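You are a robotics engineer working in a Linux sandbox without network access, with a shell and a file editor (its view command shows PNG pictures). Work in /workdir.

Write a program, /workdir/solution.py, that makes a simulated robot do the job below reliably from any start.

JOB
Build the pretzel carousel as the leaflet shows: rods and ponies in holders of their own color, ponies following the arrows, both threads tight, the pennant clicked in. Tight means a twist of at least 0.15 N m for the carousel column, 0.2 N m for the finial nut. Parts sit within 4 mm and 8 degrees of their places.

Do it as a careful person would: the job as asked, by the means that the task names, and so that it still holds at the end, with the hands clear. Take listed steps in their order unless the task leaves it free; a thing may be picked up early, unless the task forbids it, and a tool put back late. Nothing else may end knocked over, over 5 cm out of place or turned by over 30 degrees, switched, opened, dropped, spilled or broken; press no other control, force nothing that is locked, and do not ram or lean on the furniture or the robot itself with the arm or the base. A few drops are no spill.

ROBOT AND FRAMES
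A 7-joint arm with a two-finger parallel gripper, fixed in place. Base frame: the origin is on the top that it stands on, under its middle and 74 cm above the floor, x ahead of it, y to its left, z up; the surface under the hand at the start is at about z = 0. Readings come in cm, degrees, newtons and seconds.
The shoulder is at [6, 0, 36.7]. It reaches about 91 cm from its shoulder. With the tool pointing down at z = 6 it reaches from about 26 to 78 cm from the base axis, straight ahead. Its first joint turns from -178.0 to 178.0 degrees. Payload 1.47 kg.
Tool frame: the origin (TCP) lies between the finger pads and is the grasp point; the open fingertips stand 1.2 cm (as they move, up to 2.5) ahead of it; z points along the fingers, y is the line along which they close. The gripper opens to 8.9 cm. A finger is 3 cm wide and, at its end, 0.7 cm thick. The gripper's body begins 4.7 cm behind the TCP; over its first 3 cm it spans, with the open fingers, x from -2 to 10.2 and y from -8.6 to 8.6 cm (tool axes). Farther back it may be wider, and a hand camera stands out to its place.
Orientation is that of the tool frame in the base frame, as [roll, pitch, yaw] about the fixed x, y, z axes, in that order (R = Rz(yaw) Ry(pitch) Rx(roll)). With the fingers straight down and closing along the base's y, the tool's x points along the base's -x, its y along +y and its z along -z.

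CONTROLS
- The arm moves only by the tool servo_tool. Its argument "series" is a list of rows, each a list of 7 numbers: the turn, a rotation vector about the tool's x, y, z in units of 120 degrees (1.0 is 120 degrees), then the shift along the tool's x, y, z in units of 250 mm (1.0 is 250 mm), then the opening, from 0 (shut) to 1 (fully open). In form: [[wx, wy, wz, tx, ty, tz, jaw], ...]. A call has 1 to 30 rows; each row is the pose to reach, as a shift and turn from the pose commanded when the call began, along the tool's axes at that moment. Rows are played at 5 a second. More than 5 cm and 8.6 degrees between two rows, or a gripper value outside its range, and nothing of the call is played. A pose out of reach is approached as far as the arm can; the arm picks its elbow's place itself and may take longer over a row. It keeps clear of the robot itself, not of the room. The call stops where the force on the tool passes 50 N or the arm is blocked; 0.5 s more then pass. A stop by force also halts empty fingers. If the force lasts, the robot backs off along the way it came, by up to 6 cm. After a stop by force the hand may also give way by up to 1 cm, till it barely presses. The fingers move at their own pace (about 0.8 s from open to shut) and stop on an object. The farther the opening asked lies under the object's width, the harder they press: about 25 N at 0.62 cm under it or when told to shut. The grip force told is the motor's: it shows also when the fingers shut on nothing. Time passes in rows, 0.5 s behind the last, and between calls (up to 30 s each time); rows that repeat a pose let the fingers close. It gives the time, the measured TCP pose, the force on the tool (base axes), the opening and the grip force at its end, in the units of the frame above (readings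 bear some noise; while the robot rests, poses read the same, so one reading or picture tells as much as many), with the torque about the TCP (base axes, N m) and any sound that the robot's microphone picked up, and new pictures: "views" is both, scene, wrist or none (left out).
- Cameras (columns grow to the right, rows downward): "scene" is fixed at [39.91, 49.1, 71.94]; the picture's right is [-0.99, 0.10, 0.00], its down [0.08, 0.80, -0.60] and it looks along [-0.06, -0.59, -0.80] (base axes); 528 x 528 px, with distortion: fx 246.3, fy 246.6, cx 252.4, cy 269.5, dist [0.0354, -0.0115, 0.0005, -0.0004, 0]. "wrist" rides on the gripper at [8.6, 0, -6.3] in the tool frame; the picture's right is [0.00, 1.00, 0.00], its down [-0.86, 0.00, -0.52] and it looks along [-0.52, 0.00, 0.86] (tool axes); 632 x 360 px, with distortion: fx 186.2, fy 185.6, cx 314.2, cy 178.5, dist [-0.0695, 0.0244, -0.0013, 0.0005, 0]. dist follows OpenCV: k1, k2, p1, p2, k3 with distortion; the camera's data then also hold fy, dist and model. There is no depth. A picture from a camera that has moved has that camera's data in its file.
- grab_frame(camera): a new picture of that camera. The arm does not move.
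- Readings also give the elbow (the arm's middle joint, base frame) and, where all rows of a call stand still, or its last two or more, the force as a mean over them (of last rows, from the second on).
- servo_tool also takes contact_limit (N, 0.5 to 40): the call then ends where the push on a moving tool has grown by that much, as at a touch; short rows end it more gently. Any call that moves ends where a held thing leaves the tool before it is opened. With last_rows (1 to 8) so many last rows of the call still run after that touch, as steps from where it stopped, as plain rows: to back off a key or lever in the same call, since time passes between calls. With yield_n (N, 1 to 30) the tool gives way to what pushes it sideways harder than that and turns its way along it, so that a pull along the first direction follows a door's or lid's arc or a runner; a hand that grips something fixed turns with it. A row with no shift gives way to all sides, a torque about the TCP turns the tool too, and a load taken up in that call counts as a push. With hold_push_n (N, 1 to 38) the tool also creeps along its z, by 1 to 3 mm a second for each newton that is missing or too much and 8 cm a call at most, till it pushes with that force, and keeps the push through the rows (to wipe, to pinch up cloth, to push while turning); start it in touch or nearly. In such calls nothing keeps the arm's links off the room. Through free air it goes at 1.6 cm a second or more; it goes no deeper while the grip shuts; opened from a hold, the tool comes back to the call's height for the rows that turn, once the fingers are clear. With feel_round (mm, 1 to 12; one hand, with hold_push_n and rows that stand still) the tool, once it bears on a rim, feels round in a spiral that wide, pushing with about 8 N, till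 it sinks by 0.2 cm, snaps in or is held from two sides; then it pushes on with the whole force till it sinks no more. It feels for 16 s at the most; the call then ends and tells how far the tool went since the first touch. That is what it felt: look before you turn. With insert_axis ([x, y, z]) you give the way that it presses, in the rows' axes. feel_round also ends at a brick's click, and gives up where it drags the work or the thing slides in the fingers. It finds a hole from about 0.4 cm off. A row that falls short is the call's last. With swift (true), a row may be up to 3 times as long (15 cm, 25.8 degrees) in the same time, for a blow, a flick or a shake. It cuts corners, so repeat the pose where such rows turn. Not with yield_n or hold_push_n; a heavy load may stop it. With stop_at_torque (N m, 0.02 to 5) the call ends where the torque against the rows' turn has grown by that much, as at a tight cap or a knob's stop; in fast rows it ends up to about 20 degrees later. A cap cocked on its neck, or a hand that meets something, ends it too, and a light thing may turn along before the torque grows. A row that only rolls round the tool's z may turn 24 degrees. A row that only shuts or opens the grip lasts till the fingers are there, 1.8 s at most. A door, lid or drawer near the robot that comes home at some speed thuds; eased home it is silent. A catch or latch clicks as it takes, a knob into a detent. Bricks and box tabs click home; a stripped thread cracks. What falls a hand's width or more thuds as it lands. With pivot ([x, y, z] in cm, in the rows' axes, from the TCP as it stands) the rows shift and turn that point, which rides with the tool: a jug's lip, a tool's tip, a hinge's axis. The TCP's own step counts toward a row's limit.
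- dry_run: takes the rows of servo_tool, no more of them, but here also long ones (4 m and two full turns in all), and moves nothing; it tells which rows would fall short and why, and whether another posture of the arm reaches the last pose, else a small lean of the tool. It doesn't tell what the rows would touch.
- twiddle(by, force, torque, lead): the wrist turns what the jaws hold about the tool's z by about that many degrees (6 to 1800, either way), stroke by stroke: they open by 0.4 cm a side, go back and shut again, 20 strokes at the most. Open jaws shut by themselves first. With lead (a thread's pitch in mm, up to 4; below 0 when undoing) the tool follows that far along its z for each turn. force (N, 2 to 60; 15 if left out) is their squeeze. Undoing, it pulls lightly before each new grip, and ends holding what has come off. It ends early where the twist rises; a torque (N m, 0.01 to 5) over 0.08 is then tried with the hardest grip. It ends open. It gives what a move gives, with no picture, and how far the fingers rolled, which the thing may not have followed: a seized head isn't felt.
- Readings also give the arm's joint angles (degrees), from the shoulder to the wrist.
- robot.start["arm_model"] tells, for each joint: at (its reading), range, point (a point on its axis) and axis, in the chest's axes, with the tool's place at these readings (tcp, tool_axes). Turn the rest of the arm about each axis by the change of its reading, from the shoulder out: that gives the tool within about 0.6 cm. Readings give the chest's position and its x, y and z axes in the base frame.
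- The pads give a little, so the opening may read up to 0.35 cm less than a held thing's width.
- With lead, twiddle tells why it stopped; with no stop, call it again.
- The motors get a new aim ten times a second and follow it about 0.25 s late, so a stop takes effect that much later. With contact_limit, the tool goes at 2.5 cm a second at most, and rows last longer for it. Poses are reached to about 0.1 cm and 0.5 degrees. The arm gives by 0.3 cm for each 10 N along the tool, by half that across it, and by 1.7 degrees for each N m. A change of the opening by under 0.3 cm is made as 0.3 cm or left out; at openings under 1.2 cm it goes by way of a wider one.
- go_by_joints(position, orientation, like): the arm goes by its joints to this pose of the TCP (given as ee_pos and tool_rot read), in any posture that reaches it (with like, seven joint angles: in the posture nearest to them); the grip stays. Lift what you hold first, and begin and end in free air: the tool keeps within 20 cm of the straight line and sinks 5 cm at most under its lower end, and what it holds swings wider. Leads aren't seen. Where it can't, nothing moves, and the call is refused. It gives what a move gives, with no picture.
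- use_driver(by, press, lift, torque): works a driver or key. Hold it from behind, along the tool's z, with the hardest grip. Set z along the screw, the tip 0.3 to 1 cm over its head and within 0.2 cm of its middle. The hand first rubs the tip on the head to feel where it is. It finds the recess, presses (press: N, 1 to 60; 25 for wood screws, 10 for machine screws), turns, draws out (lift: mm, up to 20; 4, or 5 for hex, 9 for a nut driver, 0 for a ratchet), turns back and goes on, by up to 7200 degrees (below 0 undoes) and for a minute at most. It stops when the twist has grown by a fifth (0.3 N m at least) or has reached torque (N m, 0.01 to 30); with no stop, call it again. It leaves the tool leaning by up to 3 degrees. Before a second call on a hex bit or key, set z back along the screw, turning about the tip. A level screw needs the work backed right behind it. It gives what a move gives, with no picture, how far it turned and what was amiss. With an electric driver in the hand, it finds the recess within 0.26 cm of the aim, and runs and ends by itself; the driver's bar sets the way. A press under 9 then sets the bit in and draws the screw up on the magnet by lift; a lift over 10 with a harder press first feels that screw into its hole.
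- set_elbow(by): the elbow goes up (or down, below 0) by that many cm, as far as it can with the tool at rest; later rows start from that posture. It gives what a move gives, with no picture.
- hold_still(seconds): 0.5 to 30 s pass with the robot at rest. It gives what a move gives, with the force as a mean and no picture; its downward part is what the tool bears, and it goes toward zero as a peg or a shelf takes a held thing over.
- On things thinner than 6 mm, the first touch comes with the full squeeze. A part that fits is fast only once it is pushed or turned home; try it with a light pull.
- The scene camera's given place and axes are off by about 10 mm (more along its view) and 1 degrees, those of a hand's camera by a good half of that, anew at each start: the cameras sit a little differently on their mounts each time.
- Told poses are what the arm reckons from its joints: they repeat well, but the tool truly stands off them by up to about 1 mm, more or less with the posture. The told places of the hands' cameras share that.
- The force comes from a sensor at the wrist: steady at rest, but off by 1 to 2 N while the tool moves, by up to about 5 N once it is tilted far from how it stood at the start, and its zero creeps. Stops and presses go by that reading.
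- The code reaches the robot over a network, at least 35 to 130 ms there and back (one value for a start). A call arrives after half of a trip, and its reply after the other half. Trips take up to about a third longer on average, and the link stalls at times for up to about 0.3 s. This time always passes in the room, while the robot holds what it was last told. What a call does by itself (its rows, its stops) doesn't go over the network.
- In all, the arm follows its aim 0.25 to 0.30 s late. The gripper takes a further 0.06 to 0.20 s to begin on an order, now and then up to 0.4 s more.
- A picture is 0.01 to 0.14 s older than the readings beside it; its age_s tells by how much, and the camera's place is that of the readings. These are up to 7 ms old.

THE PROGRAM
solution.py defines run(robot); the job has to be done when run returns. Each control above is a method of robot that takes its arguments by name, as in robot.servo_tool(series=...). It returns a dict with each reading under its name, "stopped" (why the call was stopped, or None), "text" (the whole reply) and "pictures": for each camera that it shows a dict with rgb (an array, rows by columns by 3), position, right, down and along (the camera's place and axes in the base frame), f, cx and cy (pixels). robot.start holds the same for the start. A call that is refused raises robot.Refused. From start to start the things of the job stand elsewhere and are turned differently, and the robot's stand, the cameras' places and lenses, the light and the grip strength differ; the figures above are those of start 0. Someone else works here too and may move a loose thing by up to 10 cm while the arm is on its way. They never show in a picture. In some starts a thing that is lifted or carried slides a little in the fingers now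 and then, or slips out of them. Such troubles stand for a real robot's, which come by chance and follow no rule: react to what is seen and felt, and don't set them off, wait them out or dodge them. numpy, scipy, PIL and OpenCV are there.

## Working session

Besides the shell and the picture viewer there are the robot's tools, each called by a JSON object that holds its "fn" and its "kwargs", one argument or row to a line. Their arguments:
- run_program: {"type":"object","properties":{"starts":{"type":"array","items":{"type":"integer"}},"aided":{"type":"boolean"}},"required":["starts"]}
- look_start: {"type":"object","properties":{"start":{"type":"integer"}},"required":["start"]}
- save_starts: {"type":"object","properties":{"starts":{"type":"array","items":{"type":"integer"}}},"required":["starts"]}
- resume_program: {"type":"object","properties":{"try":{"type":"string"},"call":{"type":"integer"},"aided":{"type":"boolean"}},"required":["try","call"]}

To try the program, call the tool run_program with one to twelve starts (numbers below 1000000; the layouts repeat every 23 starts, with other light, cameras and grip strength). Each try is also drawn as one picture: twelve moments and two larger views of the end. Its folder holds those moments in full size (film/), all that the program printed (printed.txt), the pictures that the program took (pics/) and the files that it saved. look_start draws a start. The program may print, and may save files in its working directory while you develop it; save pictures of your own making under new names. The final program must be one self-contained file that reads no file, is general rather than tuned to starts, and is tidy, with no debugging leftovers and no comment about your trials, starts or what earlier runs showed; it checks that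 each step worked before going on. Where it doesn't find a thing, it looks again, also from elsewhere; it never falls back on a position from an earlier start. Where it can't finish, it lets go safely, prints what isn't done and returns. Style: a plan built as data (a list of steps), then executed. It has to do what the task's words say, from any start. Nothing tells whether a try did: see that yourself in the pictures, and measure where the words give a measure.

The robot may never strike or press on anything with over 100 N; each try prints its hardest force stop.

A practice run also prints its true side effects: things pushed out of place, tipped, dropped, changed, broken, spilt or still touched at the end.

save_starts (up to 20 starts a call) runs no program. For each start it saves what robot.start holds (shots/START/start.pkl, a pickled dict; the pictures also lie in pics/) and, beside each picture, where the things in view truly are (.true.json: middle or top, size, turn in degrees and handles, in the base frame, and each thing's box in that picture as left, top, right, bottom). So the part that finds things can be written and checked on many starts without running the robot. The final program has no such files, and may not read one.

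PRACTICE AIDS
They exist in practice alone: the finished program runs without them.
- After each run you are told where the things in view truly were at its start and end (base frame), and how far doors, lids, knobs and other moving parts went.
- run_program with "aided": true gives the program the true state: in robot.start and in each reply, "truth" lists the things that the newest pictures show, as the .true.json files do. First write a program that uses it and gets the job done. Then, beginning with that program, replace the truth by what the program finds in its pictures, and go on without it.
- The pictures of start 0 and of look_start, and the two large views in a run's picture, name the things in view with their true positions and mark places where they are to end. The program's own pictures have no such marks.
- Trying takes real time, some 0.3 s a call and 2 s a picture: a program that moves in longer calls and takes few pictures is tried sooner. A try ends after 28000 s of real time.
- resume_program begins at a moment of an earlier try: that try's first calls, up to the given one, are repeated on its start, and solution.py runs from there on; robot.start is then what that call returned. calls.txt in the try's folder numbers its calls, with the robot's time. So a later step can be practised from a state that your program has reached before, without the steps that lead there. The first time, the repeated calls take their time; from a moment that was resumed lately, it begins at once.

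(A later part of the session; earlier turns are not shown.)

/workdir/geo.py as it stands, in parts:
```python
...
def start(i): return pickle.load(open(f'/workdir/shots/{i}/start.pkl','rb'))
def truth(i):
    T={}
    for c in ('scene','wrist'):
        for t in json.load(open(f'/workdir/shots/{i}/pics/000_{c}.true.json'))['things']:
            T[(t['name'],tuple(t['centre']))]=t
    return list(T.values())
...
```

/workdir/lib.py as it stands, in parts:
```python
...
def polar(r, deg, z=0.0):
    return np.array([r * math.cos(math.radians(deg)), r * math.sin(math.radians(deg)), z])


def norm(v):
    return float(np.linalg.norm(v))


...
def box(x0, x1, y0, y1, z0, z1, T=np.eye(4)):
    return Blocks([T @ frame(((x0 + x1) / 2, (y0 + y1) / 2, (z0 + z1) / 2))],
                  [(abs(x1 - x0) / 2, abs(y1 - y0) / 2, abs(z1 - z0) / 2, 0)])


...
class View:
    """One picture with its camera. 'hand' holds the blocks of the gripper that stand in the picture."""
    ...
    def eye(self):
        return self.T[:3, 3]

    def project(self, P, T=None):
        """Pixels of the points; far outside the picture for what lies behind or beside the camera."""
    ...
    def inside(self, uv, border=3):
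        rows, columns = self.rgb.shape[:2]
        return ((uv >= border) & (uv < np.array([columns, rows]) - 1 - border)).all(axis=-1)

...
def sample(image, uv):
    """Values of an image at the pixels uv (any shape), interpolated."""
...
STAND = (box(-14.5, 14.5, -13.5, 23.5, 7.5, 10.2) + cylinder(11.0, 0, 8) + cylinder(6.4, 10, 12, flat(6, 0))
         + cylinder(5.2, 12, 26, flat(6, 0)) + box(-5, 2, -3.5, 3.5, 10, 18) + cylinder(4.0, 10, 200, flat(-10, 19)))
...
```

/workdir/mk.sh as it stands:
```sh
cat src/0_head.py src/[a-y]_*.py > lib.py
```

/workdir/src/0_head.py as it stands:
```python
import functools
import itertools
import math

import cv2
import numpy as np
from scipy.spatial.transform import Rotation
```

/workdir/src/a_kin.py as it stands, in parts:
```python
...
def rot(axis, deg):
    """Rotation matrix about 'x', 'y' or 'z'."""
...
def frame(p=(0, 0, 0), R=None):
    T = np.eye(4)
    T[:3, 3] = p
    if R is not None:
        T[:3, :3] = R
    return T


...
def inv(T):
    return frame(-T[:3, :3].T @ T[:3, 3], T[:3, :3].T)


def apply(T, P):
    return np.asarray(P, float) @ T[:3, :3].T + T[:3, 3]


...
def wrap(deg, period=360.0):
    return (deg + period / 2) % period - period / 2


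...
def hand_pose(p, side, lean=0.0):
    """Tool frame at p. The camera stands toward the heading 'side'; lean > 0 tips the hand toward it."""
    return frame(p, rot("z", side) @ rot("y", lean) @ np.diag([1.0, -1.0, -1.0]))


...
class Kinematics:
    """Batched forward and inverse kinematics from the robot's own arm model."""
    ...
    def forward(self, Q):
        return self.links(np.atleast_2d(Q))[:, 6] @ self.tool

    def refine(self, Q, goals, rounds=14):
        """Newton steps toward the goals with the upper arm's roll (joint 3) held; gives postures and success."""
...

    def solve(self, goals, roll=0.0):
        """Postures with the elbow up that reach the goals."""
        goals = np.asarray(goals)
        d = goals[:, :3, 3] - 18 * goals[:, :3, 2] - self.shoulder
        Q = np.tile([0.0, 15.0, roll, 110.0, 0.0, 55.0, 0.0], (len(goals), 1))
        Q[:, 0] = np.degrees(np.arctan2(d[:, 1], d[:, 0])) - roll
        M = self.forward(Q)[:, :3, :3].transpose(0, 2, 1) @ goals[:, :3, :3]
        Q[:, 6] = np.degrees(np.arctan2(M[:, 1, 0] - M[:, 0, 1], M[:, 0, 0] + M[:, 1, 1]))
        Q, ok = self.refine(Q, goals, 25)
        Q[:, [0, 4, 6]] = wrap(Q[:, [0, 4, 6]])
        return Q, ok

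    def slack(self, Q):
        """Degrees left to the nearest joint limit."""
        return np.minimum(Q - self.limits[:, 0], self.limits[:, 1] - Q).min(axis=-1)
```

View /workdir/v/a.png

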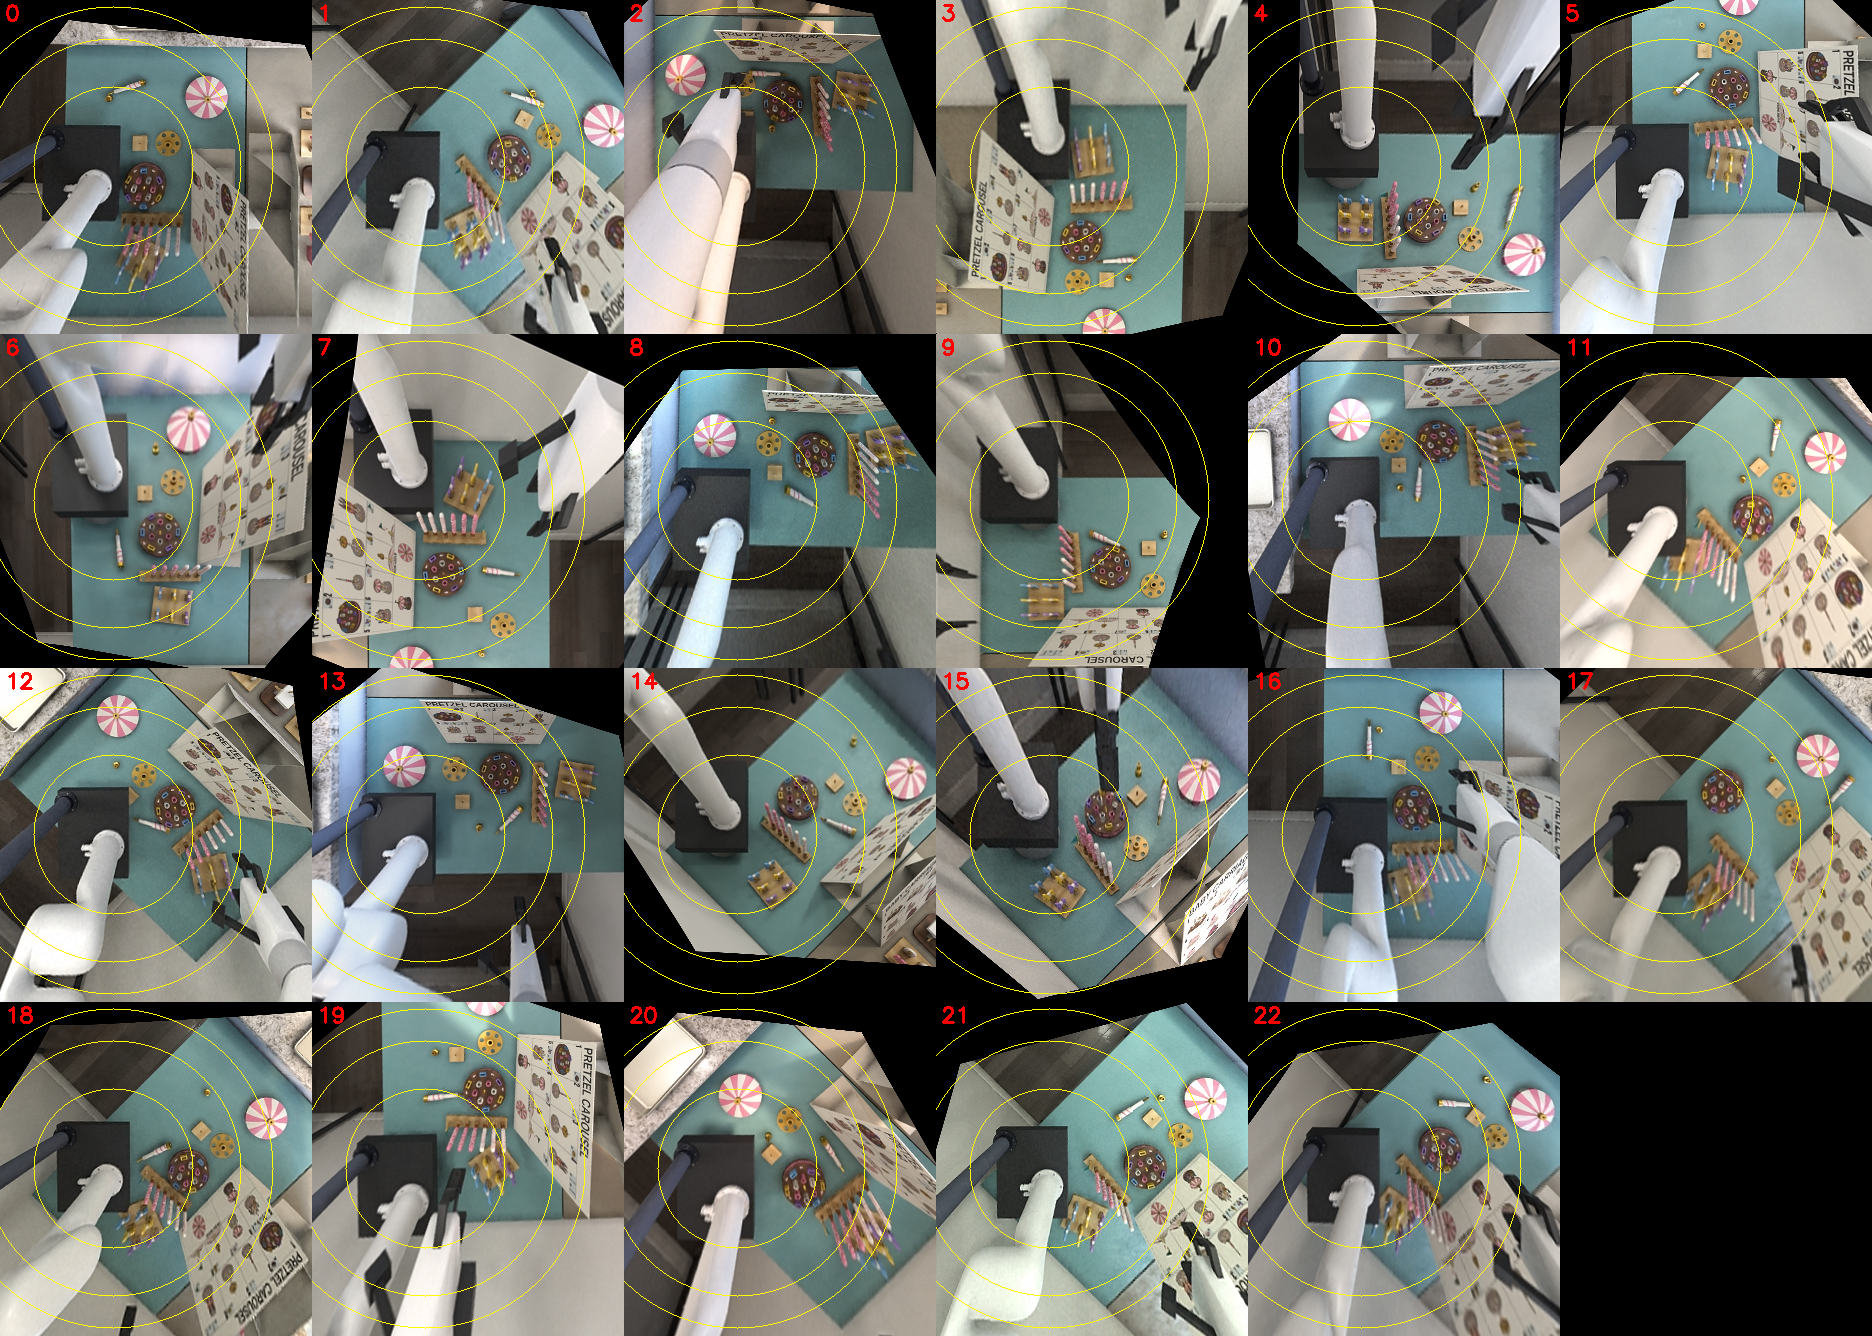

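{"fn": "save_starts", "kwargs": {
  "starts": [23,24,25,26,27,28,29,30,31,32,33,34,35,36,37,38,39,40,41,42]
}}

```text
shots/23: start.pkl, pics/000_scene.true.json, pics/000_wrist.true.json
shots/24: start.pkl, pics/000_scene.true.json, pics/000_wrist.true.json
shots/25: start.pkl, pics/000_scene.true.json, pics/000_wrist.true.json
shots/26: start.pkl, pics/000_scene.true.json, pics/000_wrist.true.json
shots/27: start.pkl, pics/000_scene.true.json, pics/000_wrist.true.json
shots/28: start.pkl, pics/000_scene.true.json, pics/000_wrist.true.json
shots/29: start.pkl, pics/000_scene.true.json, pics/000_wrist.true.json
shots/30: start.pkl, pics/000_scene.true.json, pics/000_wrist.true.json
shots/31: start.pkl, pics/000_scene.true.json, pics/000_wrist.true.json
shots/32: start.pkl, pics/000_scene.true.json, pics/000_wrist.true.json
shots/33: start.pkl, pics/000_scene.true.json, pics/000_wrist.true.json
shots/34: start.pkl, pics/000_scene.true.json, pics/000_wrist.true.json
shots/35: start.pkl, pics/000_scene.true.json, pics/000_wrist.true.json
shots/36: start.pkl, pics/000_scene.true.json, pics/000_wrist.true.json
shots/37: start.pkl, pics/000_scene.true.json, pics/000_wrist.true.json
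shots/38: start.pkl, pics/000_scene.true.json, pics/000_wrist.true.json
shots/39: start.pkl, pics/000_scene.true.json, pics/000_wrist.true.json
shots/40: start.pkl, pics/000_scene.true.json, pics/000_wrist.true.json
shots/41: start.pkl, pics/000_scene.true.json, pics/000_wrist.true.json
shots/42: start.pkl, pics/000_scene.true.json, pics/000_wrist.true.json
```

{"fn": "save_starts", "kwargs": {
  "starts": [43,44,45,46,47,48,49,50,51,52,53,54,55,56,57,58,59,60,61,62]
}}

```text
shots/43: start.pkl, pics/000_scene.true.json, pics/000_wrist.true.json
shots/44: start.pkl, pics/000_scene.true.json, pics/000_wrist.true.json
shots/45: start.pkl, pics/000_scene.true.json, pics/000_wrist.true.json
shots/46: start.pkl, pics/000_scene.true.json, pics/000_wrist.true.json
shots/47: start.pkl, pics/000_scene.true.json, pics/000_wrist.true.json
shots/48: start.pkl, pics/000_scene.true.json, pics/000_wrist.true.json
shots/49: start.pkl, pics/000_scene.true.json, pics/000_wrist.true.json
shots/50: start.pkl, pics/000_scene.true.json, pics/000_wrist.true.json
shots/51: start.pkl, pics/000_scene.true.json, pics/000_wrist.true.json
shots/52: start.pkl, pics/000_scene.true.json, pics/000_wrist.true.json
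shots/53: start.pkl, pics/000_scene.true.json, pics/000_wrist.true.json
shots/54: start.pkl, pics/000_scene.true.json, pics/000_wrist.true.json
shots/55: start.pkl, pics/000_scene.true.json, pics/000_wrist.true.json
shots/56: start.pkl, pics/000_scene.true.json, pics/000_wrist.true.json
shots/57: start.pkl, pics/000_scene.true.json, pics/000_wrist.true.json
shots/58: start.pkl, pics/000_scene.true.json, pics/000_wrist.true.json
shots/59: start.pkl, pics/000_scene.true.json, pics/000_wrist.true.json
shots/60: start.pkl, pics/000_scene.true.json, pics/000_wrist.true.json
shots/61: start.pkl, pics/000_scene.true.json, pics/000_wrist.true.json
shots/62: start.pkl, pics/000_scene.true.json, pics/000_wrist.true.json
```

```bash
cd /workdir && cat > c1.py <<'E'
from meas import *
# table colour and part colours relative to it, from the scene pictures with truth
import matplotlib; matplotlib.use('Agg')
E
python -c "import matplotlib" 2>&1; cat > c1.py <<'E'
from meas import *
ims=[]
for i in range(63):
    s=geo.start(i); v=View(s['pictures']['scene']); T=geo.truth(i)
    b=[t for t in T if 'base' in t['name']][0]['centre']
    P=np.array([np.array([b[0],b[1],0])+polar(r,a) for r in (11,14,18) for a in range(0,360,10)])
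    c=sample(v.smooth,v.project(P))+4; ch=np.log(c[:,[0,2]]/c[:,1:2]); m=ch[:,0]<-0.12
    print(i,np.median(c[m],0).round(),np.median(ch[m],0).round(2),end=' | ' if i%3<2 else '\n')
    if i in (0,23,46,2,25,48,9,32,55,13,36,59): ims.append(cv2.resize(s['pictures']['scene']['rgb'][:,:,::-1],(400,400)))
cv2.imwrite('v/a.png',np.vstack([np.hstack(ims[k::3]) for k in range(3)]))
E
python c1.py; python -c "
import geo
for i in (0,23,46):
    s=geo.start(i); print(s['ee_pos'],s['pictures']['scene']['position'],s['pictures']['scene']['f'],s['pictures']['scene']['rgb'].shape,s['pictures']['wrist']['f'],s['pictures']['wrist']['rgb'].shape,[ (t['name'][:12],t['centre'][:2],t['yaw']) for t in geo.truth(i) if 'base' in t['name'] or 'colu' in t['name']])
import numpy as np
print([ (geo.start(i)['pictures']['wrist']['rgb'].shape[:2],round(geo.start(i)['pictures']['wrist']['f'])) for i in range(0,63,4)])
print([round(geo.start(i)['ee_pos'][2]) for i in range(23)])
"
```

```text
Traceback (most recent call last):
  File "<string>", line 1, in <module>
    import matplotlib
ModuleNotFoundError: No module named 'matplotlib'
0 [74. 96. 94.] [-0.24 -0.02] | 1 [112. 144. 144.] [-0.26  0.  ] | 2 [65. 78. 74.] [-0.18 -0.06]
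3 [105. 135. 127.] [-0.25 -0.06] | 4 [119. 147. 144.] [-0.21 -0.02] | 5 [101. 131. 132.] [-0.26  0.  ]
6 [ 94. 117. 116.] [-0.22 -0.01] | 7 [108. 138. 136.] [-0.22 -0.01] | 8 [ 80. 107. 106.] [-0.3  -0.01]
9 [110. 141. 134.] [-0.24 -0.05] | 10 [ 85. 111. 116.] [-0.27  0.03] | 11 [126. 151. 143.] [-0.19 -0.05]
12 [ 88. 114. 111.] [-0.26 -0.02] | 13 [77. 98. 98.] [-0.24  0.  ] | 14 [118. 149. 144.] [-0.23 -0.03]
15 [110. 134. 133.] [-0.2  -0.01] | 16 [ 83. 111. 116.] [-0.29  0.05] | 17 [102. 130. 123.] [-0.25 -0.05]
18 [ 88. 112. 105.] [-0.24 -0.05] | 19 [102. 129. 127.] [-0.24 -0.02] | 20 [ 95. 116. 111.] [-0.19 -0.06]
21 [113. 150. 146.] [-0.29 -0.04] | 22 [ 96. 123. 123.] [-0.26  0.01] | 23 [ 85. 111. 108.] [-0.25 -0.02]
24 [ 99. 118. 118.] [-0.18  0.  ] | 25 [68. 88. 88.] [-0.24 -0.01] | 26 [ 98. 122. 117.] [-0.22 -0.05]
27 [ 97. 122. 124.] [-0.22  0.03] | 28 [122. 153. 151.] [-0.22 -0.01] | 29 [107. 127. 117.] [-0.16 -0.08]
30 [117. 152. 149.] [-0.26 -0.02] | 31 [107. 132. 128.] [-0.21 -0.02] | 32 [123. 154. 152.] [-0.22 -0.01]
33 [73. 92. 88.] [-0.22 -0.05] | 34 [118. 142. 137.] [-0.21 -0.04] | 35 [72. 88. 86.] [-0.21 -0.03]
36 [127. 163. 156.] [-0.24 -0.04] | 37 [110. 144. 151.] [-0.27  0.04] | 38 [ 98. 128. 129.] [-0.28  0.  ]
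39 [ 84. 108. 104.] [-0.25 -0.04] | 40 [ 93. 123. 124.] [-0.29  0.  ] | 41 [104. 136. 132.] [-0.28 -0.02]
42 [103. 130. 125.] [-0.22 -0.04] | 43 [ 88. 110. 115.] [-0.23  0.03] | 44 [116. 147. 147.] [-0.24  0.  ]
45 [116. 152. 148.] [-0.27 -0.03] | 46 [ 84. 109. 104.] [-0.24 -0.04] | 47 [112. 144. 144.] [-0.24  0.01]
48 [ 84. 110. 109.] [-0.24 -0.01] | 49 [112. 142. 138.] [-0.24 -0.03] | 50 [ 99. 123. 124.] [-0.21  0.01]
51 [ 89. 116. 122.] [-0.27  0.05] | 52 [ 95. 121. 121.] [-0.23 -0.01] | 53 [100. 129. 135.] [-0.27  0.05]
54 [ 97. 121. 118.] [-0.22 -0.03] | 55 [120. 150. 154.] [-0.23  0.02] | 56 [ 97. 126. 125.] [-0.26 -0.01]
57 [114. 141. 138.] [-0.22 -0.01] | 58 [ 89. 107. 106.] [-0.18 -0.02] | 59 [ 87. 114. 113.] [-0.29 -0.01]
60 [113. 152. 154.] [-0.28  0.02] | 61 [106. 146. 156.] [-0.3   0.07] | 62 [77. 98. 93.] [-0.23 -0.04]
[10.28, -41.91, 25.21] [39.91 49.1  71.94] 246.3 (528, 528, 3) 186.2 (360, 632, 3) [('carousel bas', [22.5, -6.1], 90.0), ('carousel col', [13.6, 35.5], -161.0)]
[53.12, 5.03, 24.81] [39.82 49.37 71.79] 226.7 (528, 528, 3) 186.2 (360, 632, 3) [('carousel bas', [22.5, -6.1], 90.0), ('carousel col', [13.6, 35.5], -161.0)]
[45.25, -9.77, 27.23] [39.71 49.33 71.83] 248.7 (528, 528, 3) 186.2 (360, 632, 3) [('carousel bas', [22.5, -6.1], 90.0), ('carousel col', [13.6, 35.5], -161.0)]
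[((360, 632), 186), ((360, 632), 186), ((360, 632), 186), ((360, 632), 186), ((360, 632), 186), ((360, 632), 186), ((360, 632), 186), ((360, 632), 186), ((360, 632), 186), ((360, 632), 186), ((360, 632), 186), ((360, 632), 186), ((360, 632), 186), ((360, 632), 186), ((360, 632), 186), ((360, 632), 186)]
[25, 28, 27, 32, 34, 35, 31, 28, 25, 31, 28, 33, 31, 27, 28, 35, 28, 27, 29, 29, 29, 34, 26]
```

View /workdir/v/a.png

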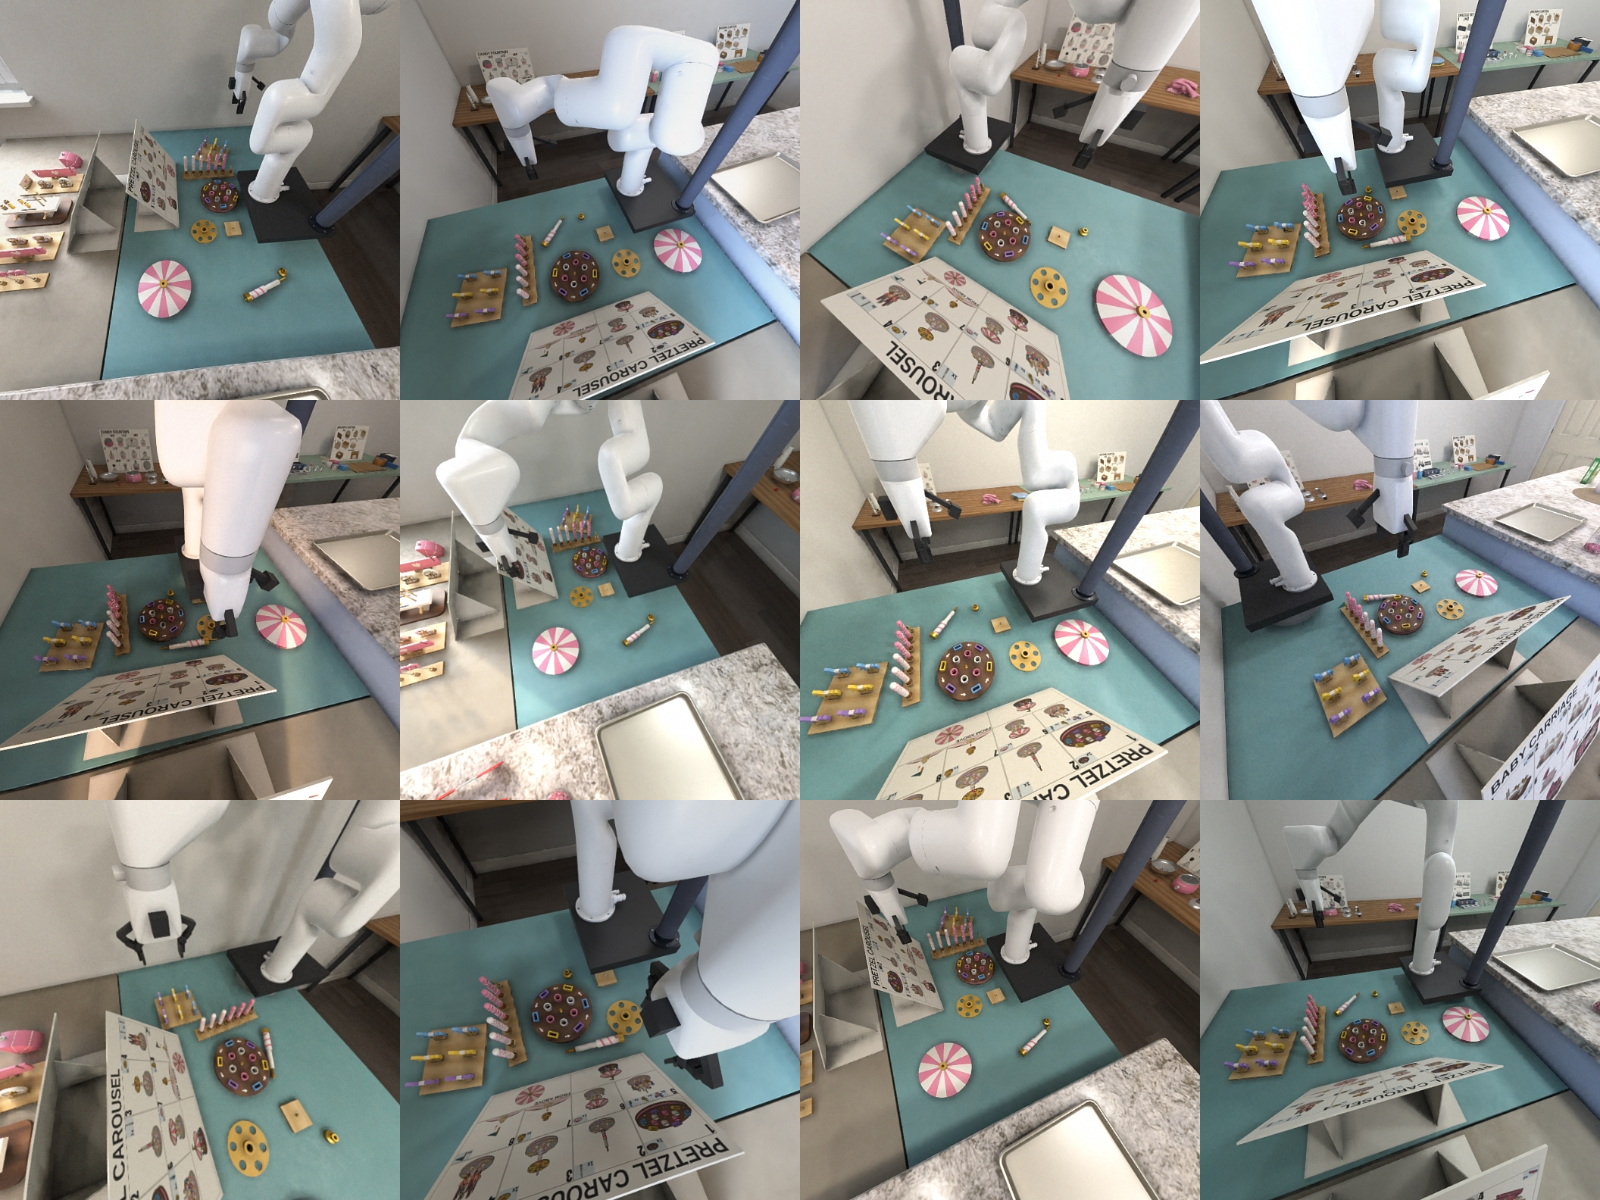

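```bash
cd /workdir && cat > c2.py <<'E'
from meas import *
def tones(rgb):
    r,g,b=np.moveaxis(np.log(rgb+4),-1,0)
    return np.stack([g-(r+b)/2,(b-r)/2,(r+g+b)/3],-1)
GRID=np.stack(np.meshgrid(np.arange(-130.,131),np.arange(-130.,131),[0.],indexing='ij'),-1)[:,:,0]
def table(views,dbg=None):
    teal=np.zeros(GRID.shape[:2],bool); seen=teal.copy()
    for v in views:
        uv=v.project(GRID); ok=v.inside(uv)&(np.linalg.norm(GRID-v.eye,axis=-1)<3*v.eye[2])
        t=sample(tones(cv2.GaussianBlur(v.rgb,(0,0),1.2)),uv)
        teal|=ok&(t[...,0]>0.06)&(t[...,0]<0.25)&(t[...,1]>0.0)&(t[...,1]<0.3); seen|=ok
    teal=cv2.morphologyEx(teal.astype(np.uint8),cv2.MORPH_OPEN,np.ones((4,4),np.uint8),anchor=(-1,-1)) if 0 else cv2.morphologyEx(teal.astype(np.uint8),cv2.MORPH_OPEN,np.ones((3,3),np.uint8))
    n,lab,st,_=cv2.connectedComponentsWithStats(teal)
    keep=np.isin(lab,[k for k in range(1,n) if st[k,4]>60])
    rim=keep&(cv2.erode(keep.astype(np.uint8),None)==0)
    real=cv2.erode(seen.astype(np.uint8),None,iterations=2)[rim]>0
    P=GRID[rim]; best=None
    for yaw in np.arange(0,90,0.5):
        q=(P@rot('z',yaw))[:,:2]; lo,hi=q.min(0),q.max(0)
        s=np.exp(-(np.minimum(q-lo,hi-q).min(1)[real]/2)**2).sum()
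        if best is None or s>best[0]: best=(s,yaw,lo,hi)
    return best,keep,seen
ims=[]
for i in range(63):
    s=geo.start(i); V=[View(s['pictures'][c]) for c in ('scene','wrist')]
    (sc,yaw,lo,hi),keep,seen=table(V)
    print(i,i%23,round(sc),yaw,(hi-lo).round(),end=' | ' if i%3<2 else '\n')
    im=np.zeros(keep.shape+(3,),np.uint8); im[seen]=60; im[keep]=(150,150,0)
    C=np.array([[lo[0],lo[1],0],[hi[0],lo[1],0],[hi[0],hi[1],0],[lo[0],hi[1],0]])@rot('z',yaw).T
    cv2.polylines(im,[(C[:,[1,0]]+130).round().astype(np.int32)],True,(0,0,255)); cv2.circle(im,(130,130),4,(255,255,255))
    im=cv2.resize(np.rot90(im),(180,180),interpolation=cv2.INTER_AREA); cv2.putText(im,str(i),(3,14),0,.5,(0,255,255)); ims.append(im)
cv2.imwrite('v/a.png',np.vstack([np.hstack(ims[k:k+9]) for k in range(0,63,9)]))
E
python c2.py
```

```text
0 0 196 89.5 [122.  86.] | 1 1 285 45.0 [122.  83.] | 2 2 244 0.0 [115.  82.]
3 3 170 89.0 [116.  81.] | 4 4 177 0.0 [116.  81.] | 5 5 184 0.0 [ 78. 115.]
6 6 212 0.0 [ 80. 121.] | 7 7 197 0.0 [ 82. 123.] | 8 8 155 0.0 [123.  83.]
9 9 178 0.0 [122.  83.] | 10 10 200 0.0 [120.  82.] | 11 11 260 45.0 [120.  78.]
12 12 313 45.0 [ 79. 122.] | 13 13 109 0.0 [178. 180.] | 14 14 277 45.0 [121.  86.]
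15 15 315 45.0 [122.  83.] | 16 16 238 0.0 [ 80. 122.] | 17 17 299 46.0 [122.  82.]
18 18 292 45.0 [122.  80.] | 19 19 182 0.0 [ 81. 117.] | 20 20 299 45.0 [ 81. 122.]
21 21 298 45.0 [120.  81.] | 22 22 241 45.0 [116.  83.] | 23 0 207 2.0 [ 81. 119.]
24 1 318 45.0 [120.  81.] | 25 2 151 0.0 [120.  82.] | 26 3 211 1.0 [ 78. 116.]
27 4 159 0.0 [121.  81.] | 28 5 156 0.5 [ 80. 120.] | 29 6 203 89.5 [119.  80.]
30 7 208 0.0 [ 85. 120.] | 31 8 248 0.0 [121.  83.] | 32 9 236 1.0 [118.  81.]
33 10 271 0.0 [118.  80.] | 34 11 215 45.5 [121.  82.] | 35 12 307 44.5 [ 82. 122.]
36 13 220 0.0 [120.  82.] | 37 14 298 46.5 [120.  81.] | 38 15 249 45.0 [121.  80.]
39 16 180 0.5 [ 80. 122.] | 40 17 250 45.5 [118.  79.] | 41 18 276 45.0 [122.  80.]
42 19 138 89.5 [121.  80.] | 43 20 269 45.0 [ 82. 122.] | 44 21 278 45.0 [121.  83.]
45 22 191 45.5 [123.  83.] | 46 0 247 0.0 [ 80. 121.] | 47 1 241 46.5 [124.  82.]
48 2 269 0.0 [119.  81.] | 49 3 236 0.0 [ 83. 120.] | 50 4 220 0.0 [119.  79.]
51 5 208 0.0 [ 79. 121.] | 52 6 197 89.5 [121.  81.] | 53 7 217 0.0 [ 78. 117.]
54 8 225 1.0 [117.  82.] | 55 9 236 0.0 [117.  79.] | 56 10 100 0.5 [206. 175.]
57 11 229 45.0 [120.  81.] | 58 12 323 46.0 [ 81. 120.] | 59 13 194 0.0 [124.  84.]
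60 14 233 45.0 [126.  87.] | 61 15 219 45.5 [119.  80.] | 62 16 249 0.0 [ 80. 120.]
```

View /workdir/v/a.png

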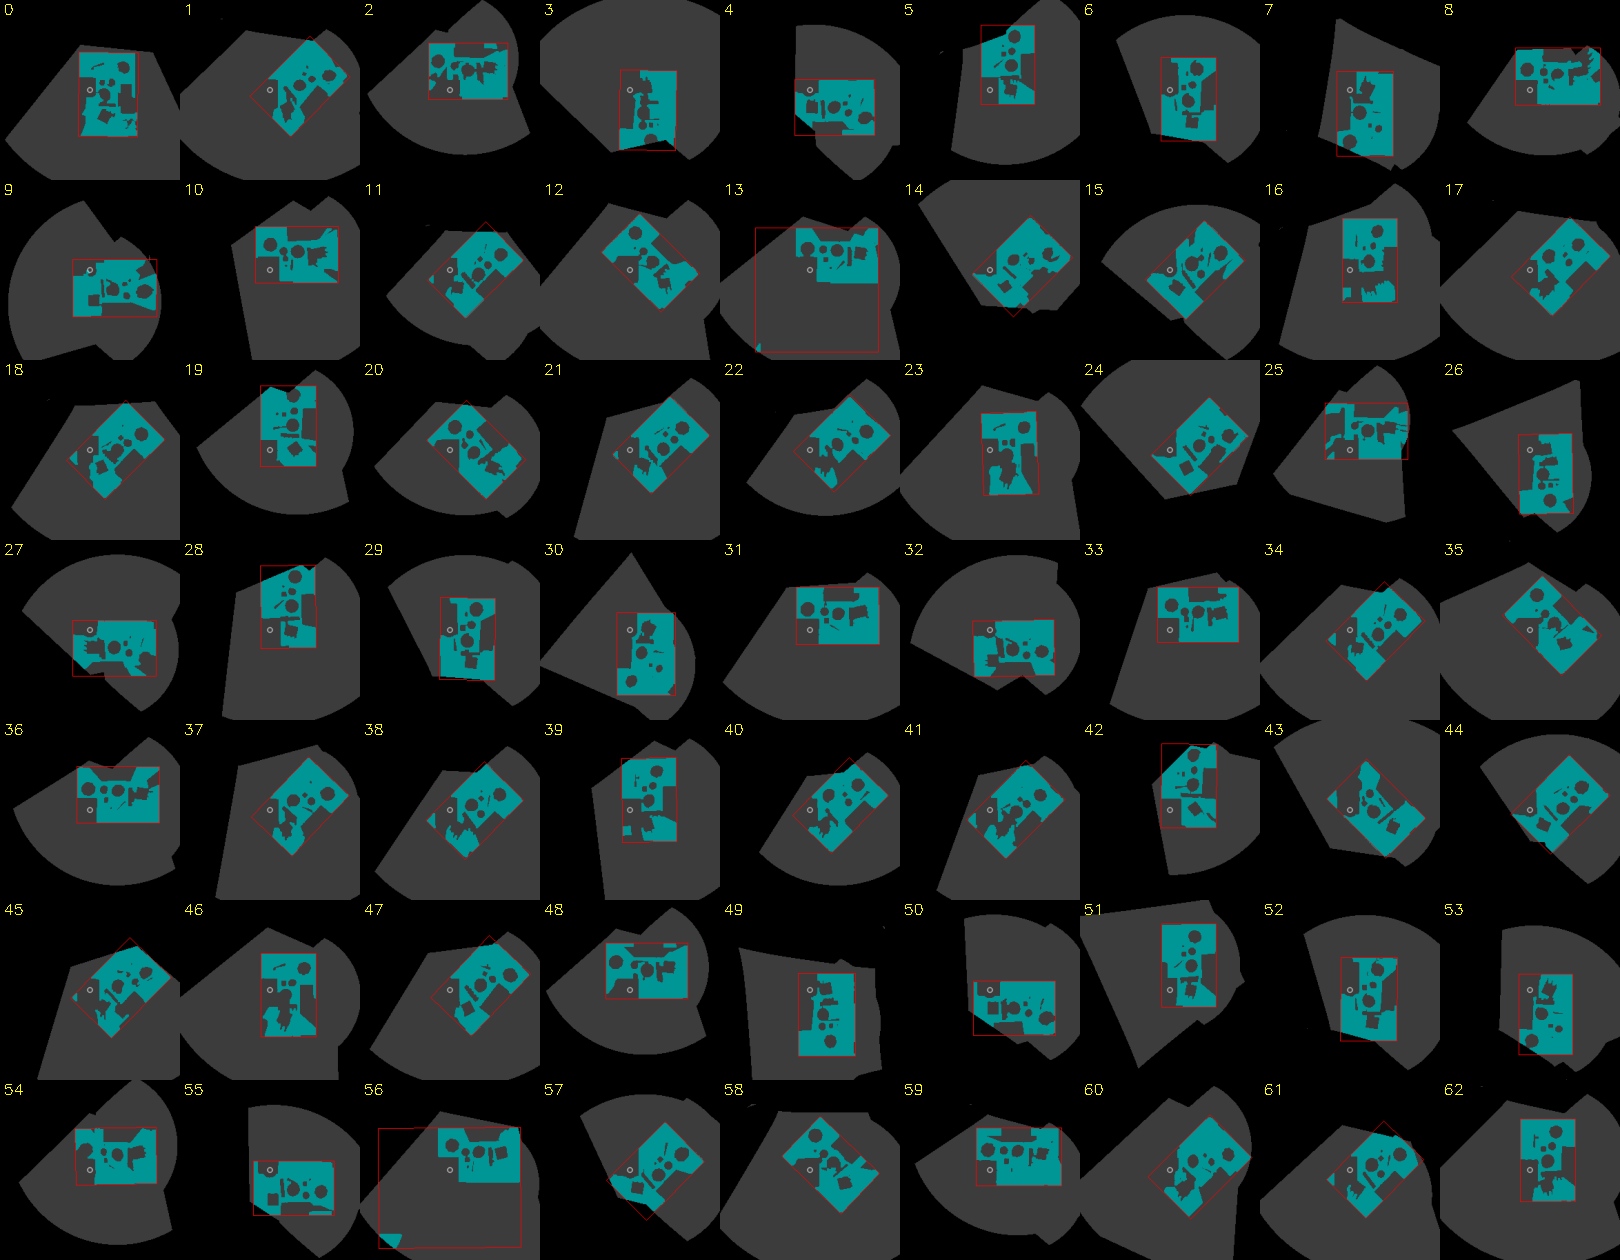

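```bash
cd /workdir && ls src runs | head -50 && python - <<'E'
import geo,json
for i in (0,3,7,21,44):
    for t in geo.truth(i):
        if 'eaflet' in t['name'] or 'holder' in t['name'] or 'board' in t['name']: print(i,json.dumps(t)[:400])
print(sorted({t['name'] for i in range(63) for t in geo.truth(i)}))
print(json.dumps(geo.truth(0)[0]))
E
```

```text
runs:
003_start19
004_start6
005_start21
006_start6
007_start21
008_start21
009_start21
010_start21
011_start21
012_start21
013_start21
014_start21
015_start21
016_start21
017_start21
018_start21
019_start21
020_start21
021_start21

src:
0_head.py
a_kin.py
b_solids.py
c_view.py
d_body.py
['blue pony', 'carousel base', 'carousel column', 'pink pretzel rod', 'purple pony', 'rod guide', 'striped canopy', 'white pretzel rod', 'yellow pony']
{"name": "carousel base", "centre": [22.5, -6.1, 2.1], "size": [18.4, 18.4, 4.2], "yaw": 90.0, "tilt": 0, "foot_top_z": [0.0, 4.2], "box": [439, 147, 547, 229]}
```

```bash
cd /workdir && cat > src/e_table.py <<'E'
# ---------------------------------------------------------------- the table and the room

TALLEST = 29.0


def tones(rgb):
    """Greenness, blueness and lightness, as logarithms."""
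    r, g, b = np.moveaxis(np.log(rgb + 4), -1, 0)
    return np.stack([g - (r + b) / 2, (b - r) / 2, (r + g + b) / 3], axis=-1)


def is_teal(tone):
    return (tone[..., 0] > 0.06) & (tone[..., 0] < 0.25) & (tone[..., 1] > 0) & (tone[..., 1] < 0.3)


def grid(xs, ys, z=0.0):
    return np.stack(np.meshgrid(xs, ys, [z], indexing="ij"), axis=-1)[:, :, 0]


class Table:
    """The teal top as a rectangle, x along its length. Whatever stands beyond its ends is taken for a wall."""

    def __init__(self, views):
        cells = grid(np.arange(-130.0, 131), np.arange(-130.0, 131))
        teal, seen = np.zeros((2,) + cells.shape[:2], np.uint8)
        for view in views:
            uv = view.project(cells)
            shown = view.inside(uv) & (np.linalg.norm(cells - view.eye, axis=-1) < 3 * view.eye[2])
            teal |= shown & is_teal(sample(tones(cv2.GaussianBlur(view.rgb, (0, 0), 1.2)), uv))
            seen |= shown
        count, labels, stats, _ = cv2.connectedComponentsWithStats(cv2.morphologyEx(teal, cv2.MORPH_OPEN, None))
        if count < 2 or stats[1:, 4].max() < 1500:
            raise Trouble("the table top is not in view")
        main = 1 + np.argmax(stats[1:, 4])
        away = cv2.distanceTransform((labels != main).astype(np.uint8), cv2.DIST_L2, 3)
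        top = np.isin(labels, [k for k in range(1, count) if stats[k, 4] > 60 and away[labels == k].min() < 25])
        rim = top & (cv2.erode(top.astype(np.uint8), None) == 0)
        true_edge = cv2.erode(seen, None, iterations=2)[rim] > 0

        def support(yaw):
            q = (cells[rim] @ rot("z", yaw))[:, :2]
            return np.exp(-(np.minimum(q - q.min(axis=0), q.max(axis=0) - q).min(axis=1)[true_edge] / 2) ** 2).sum()

        yaw = max(np.arange(0, 90, 0.5), key=support)
        extent = np.ptp(cells[rim] @ rot("z", yaw), axis=0)
        yaw += 90 * (extent[1] > extent[0])
        q = cells[rim] @ rot("z", yaw)
        self.T = frame(rot("z", yaw) @ (q.min(axis=0) + q.max(axis=0)) / 2, rot("z", yaw))
        self.half = np.ptp(q, axis=0)[:2] / 2
        x, y = self.half
        self.top = box(-x, x, -y, y, -10, 0, self.T)
        self.unexplored = box(-x, x, -y, y, 0, TALLEST, self.T)
        self.room = STAND
        for s in (-1, 1):
            self.room += box(s * x, s * (x + 80), -200, 200, -10, 200, self.T)
            self.room += box(-x, x, s * y, s * (y + 80), -10, TALLEST, self.T)

    def inset(self, P):
        """How far points lie inside the table's edges."""
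        return (self.half - np.abs(apply(inv(self.T), P)[..., :2])).min(axis=-1)


E
python - <<'E'
s=open('/workdir/src/0_head.py').read()
if 'Trouble' not in s:
    s+='''
class Trouble(Exception):
    """Something did not go as planned."""


'''
open('/workdir/src/0_head.py','w').write(s)
s=open('/workdir/src/a_kin.py').read()
a=s.index('    def solve('); b=s.index('    def slack(')
s=s[:a]+'''    def solve(self, goals, roll=0.0, flip=0):
        """Postures with the elbow up that reach the goals; flip = 1 or -1 turns the wrist over."""
        goals = np.asarray(goals)
        d = goals[:, :3, 3] - 18 * goals[:, :3, 2] - self.shoulder
        Q = np.tile([0.0, 15.0, roll, 110.0, 150.0 * flip, -50.0 if flip else 55.0, 0.0], (len(goals), 1))
        Q[:, 0] = np.degrees(np.arctan2(d[:, 1], d[:, 0])) - roll
        M = self.forward(Q)[:, :3, :3].transpose(0, 2, 1) @ goals[:, :3, :3]
        Q[:, 6] = np.degrees(np.arctan2(M[:, 1, 0] - M[:, 0, 1], M[:, 0, 0] + M[:, 1, 1]))
        Q, ok = self.refine(Q, goals, 25)
        Q[:, [0, 1, 4, 5, 6]] = wrap(Q[:, [0, 1, 4, 5, 6]])
        return Q, ok

    def slack(self, Q):
        """Degrees left to each joint's nearer limit."""
        return np.minimum(Q - self.limits[:, 0], self.limits[:, 1] - Q)


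'''
open('/workdir/src/a_kin.py','w').write(s)
E
sh mk.sh; cat > t_ik.py <<'E'
from meas import *
import time
K=Kinematics(geo.start(0))
for roll,flip in ((0,0),(30,0),(60,0),(90,0),(0,1),(30,1),(-30,1),(60,1),(-60,1),(-90,1)):
    for lean in (0,30,-30):
        rs=np.arange(6,90,4.); G=np.array([hand_pose((6+r,0,8),0,lean) for r in rs])
        t=time.time(); Q,ok=K.solve(G,roll,flip); ok&=(K.slack(Q)>[8,8,8,4,10,15,-90]).all(1)
        print(roll,flip,lean,rs[ok][[0,-1]] if ok.any() else None,ok.sum(),Q[ok][0].round() if ok.any() else '',Q[ok][-1].round() if ok.any() else '')
G=np.array([hand_pose((6+r,0,8),s,l) for r in (20,40,60,80) for s in range(0,360,15) for l in range(-45,46,15)])
t=time.time(); Q,ok=K.solve(G); print(len(G),ok.sum(),time.time()-t)
E
python t_ik.py
```

```text
0 0 0 [26. 70.] 12 [ -0.   3.   0. 170.   0.   7.  -0.] [-0. 67.  0. 54. -0. 59. -0.]
0 0 30 [10. 58.] 13 [ -0.  -3.   0. 176.  -0.  37.  -0.] [-0. 72.  0. 44. -0. 94. -0.]
0 0 -30 [30. 82.] 14 [ -0.  29.   0. 177.  -0. -55.  -0.] [-0. 80.  0. 41.  0. 29. -0.]
30 0 0 [26. 70.] 12 [-34.   3.  30. 170. -13.   7.   9.] [-14.  71.  30.  53. -32.  63.  12.]
30 0 30 [10. 58.] 13 [-29.  -3.  30. 176.   3.  37.  -2.] [-11.  75.  30.  42. -26.  98.   9.]
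30 0 -30 [30. 82.] 14 [-29.  33.  30. 176.  14. -57. -19.] [-11.  84.  30.  39. -42.  34.  15.]
60 0 0 [22. 70.] 13 [-50.  -3.  60. 177.  30.   6. -20.] [-24.  81.  60.  50. -63.  74.  20.]
60 0 30 [10. 58.] 13 [-56.  -5.  60. 176.   9.  37.  -6.] [-19.  83.  60.  40. -54. 105.  16.]
60 0 -30 [30. 82.] 14 [-61.  61.  60. 172.  35. -71. -56.] [-18.  91.  60.  36. -76.  43.  21.]
90 0 0 [10. 70.] 9 [ -72.    3.   90.  174.  154.   -6. -136.] [-27.  94.  90.  50. -93.  87.  22.]
90 0 30 [10. 58.] 7 [-76. -17.  90. 174.  33.  42. -22.] [-21.  94.  90.  39. -83. 116.  20.]
90 0 -30 [58. 82.] 6 [ -47.  101.   90.  103.   54.  -76. -122.] [ -20.  100.   90.   36. -106.   53.   21.]
0 1 0 None 0  
0 1 30 None 0  
0 1 -30 [54. 54.] 1 [   3.   38.    0.  108.  164.   -5. -161.] [   3.   38.    0.  108.  164.   -5. -161.]
30 1 0 [14. 54.] 11 [ -20.    6.   30.  166.  160.   -9. -150.] [ -13.   67.   30.   61.  148.  -60. -162.]
30 1 30 [ 6. 38.] 9 [ -24.   31.   30.  156.  156.  -30. -149.] [ -17.   65.   30.   78.  154.  -75. -161.]
30 1 -30 [38. 70.] 9 [ -37.   20.   30.  145. -160.   13.  148.] [  -8.   75.   30.   42.  138.  -39. -160.]
-30 1 0 [14. 54.] 11 [  20.    6.  -30.  166. -160.   -9.  150.] [  13.   67.  -30.   61. -148.  -60.  162.]
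-30 1 30 [ 6. 38.] 9 [  24.   31.  -30.  156. -156.  -30.  149.] [  17.   66.  -30.   78. -154.  -75.  161.]
-30 1 -30 [38. 70.] 9 [  37.   20.  -30.  145.  160.   13. -148.] [   8.   76.  -30.   42. -138.  -39.  160.]
60 1 0 [14. 54.] 11 [ -42.    7.   60.  169.  140.  -10. -123.] [ -24.   77.   60.   64.  117.  -70. -148.]
60 1 30 [ 6. 30.] 7 [ -51.   46.   60.  161.  127.  -42. -114.] [ -41.   70.   60.  107.  128.  -76. -134.]
60 1 -30 [30. 70.] 11 [ -74.   19.   60.  161. -161.   21.  141.] [ -16.   82.   60.   47.  101.  -48. -147.]
-60 1 0 [14. 54.] 11 [  41.    7.  -60.  169. -140.  -10.  122.] [  24.   77.  -60.   64. -117.  -70.  148.]
-60 1 30 [ 6. 30.] 7 [  51.   46.  -60.  161. -127.  -42.  114.] [  41.   70.  -60.  107. -128.  -76.  134.]
-60 1 -30 [30. 70.] 11 [ 61.  61. -60. 172. -35. -71.  56.] [  16.   82.  -60.   47. -101.  -48.  147.]
-90 1 0 [10. 22.] 3 [ 108.   -3.  -90.  174.  154.   -6. -136.] [107.   7. -90. 175.  51.   9. -34.]
-90 1 30 None 0  
-90 1 -30 [58. 70.] 4 [ 47. 101. -90. 103. -55. -76. 122.] [ 19.  94. -90.  47. -72. -61. 148.]
672 504 0.04047822952270508
```

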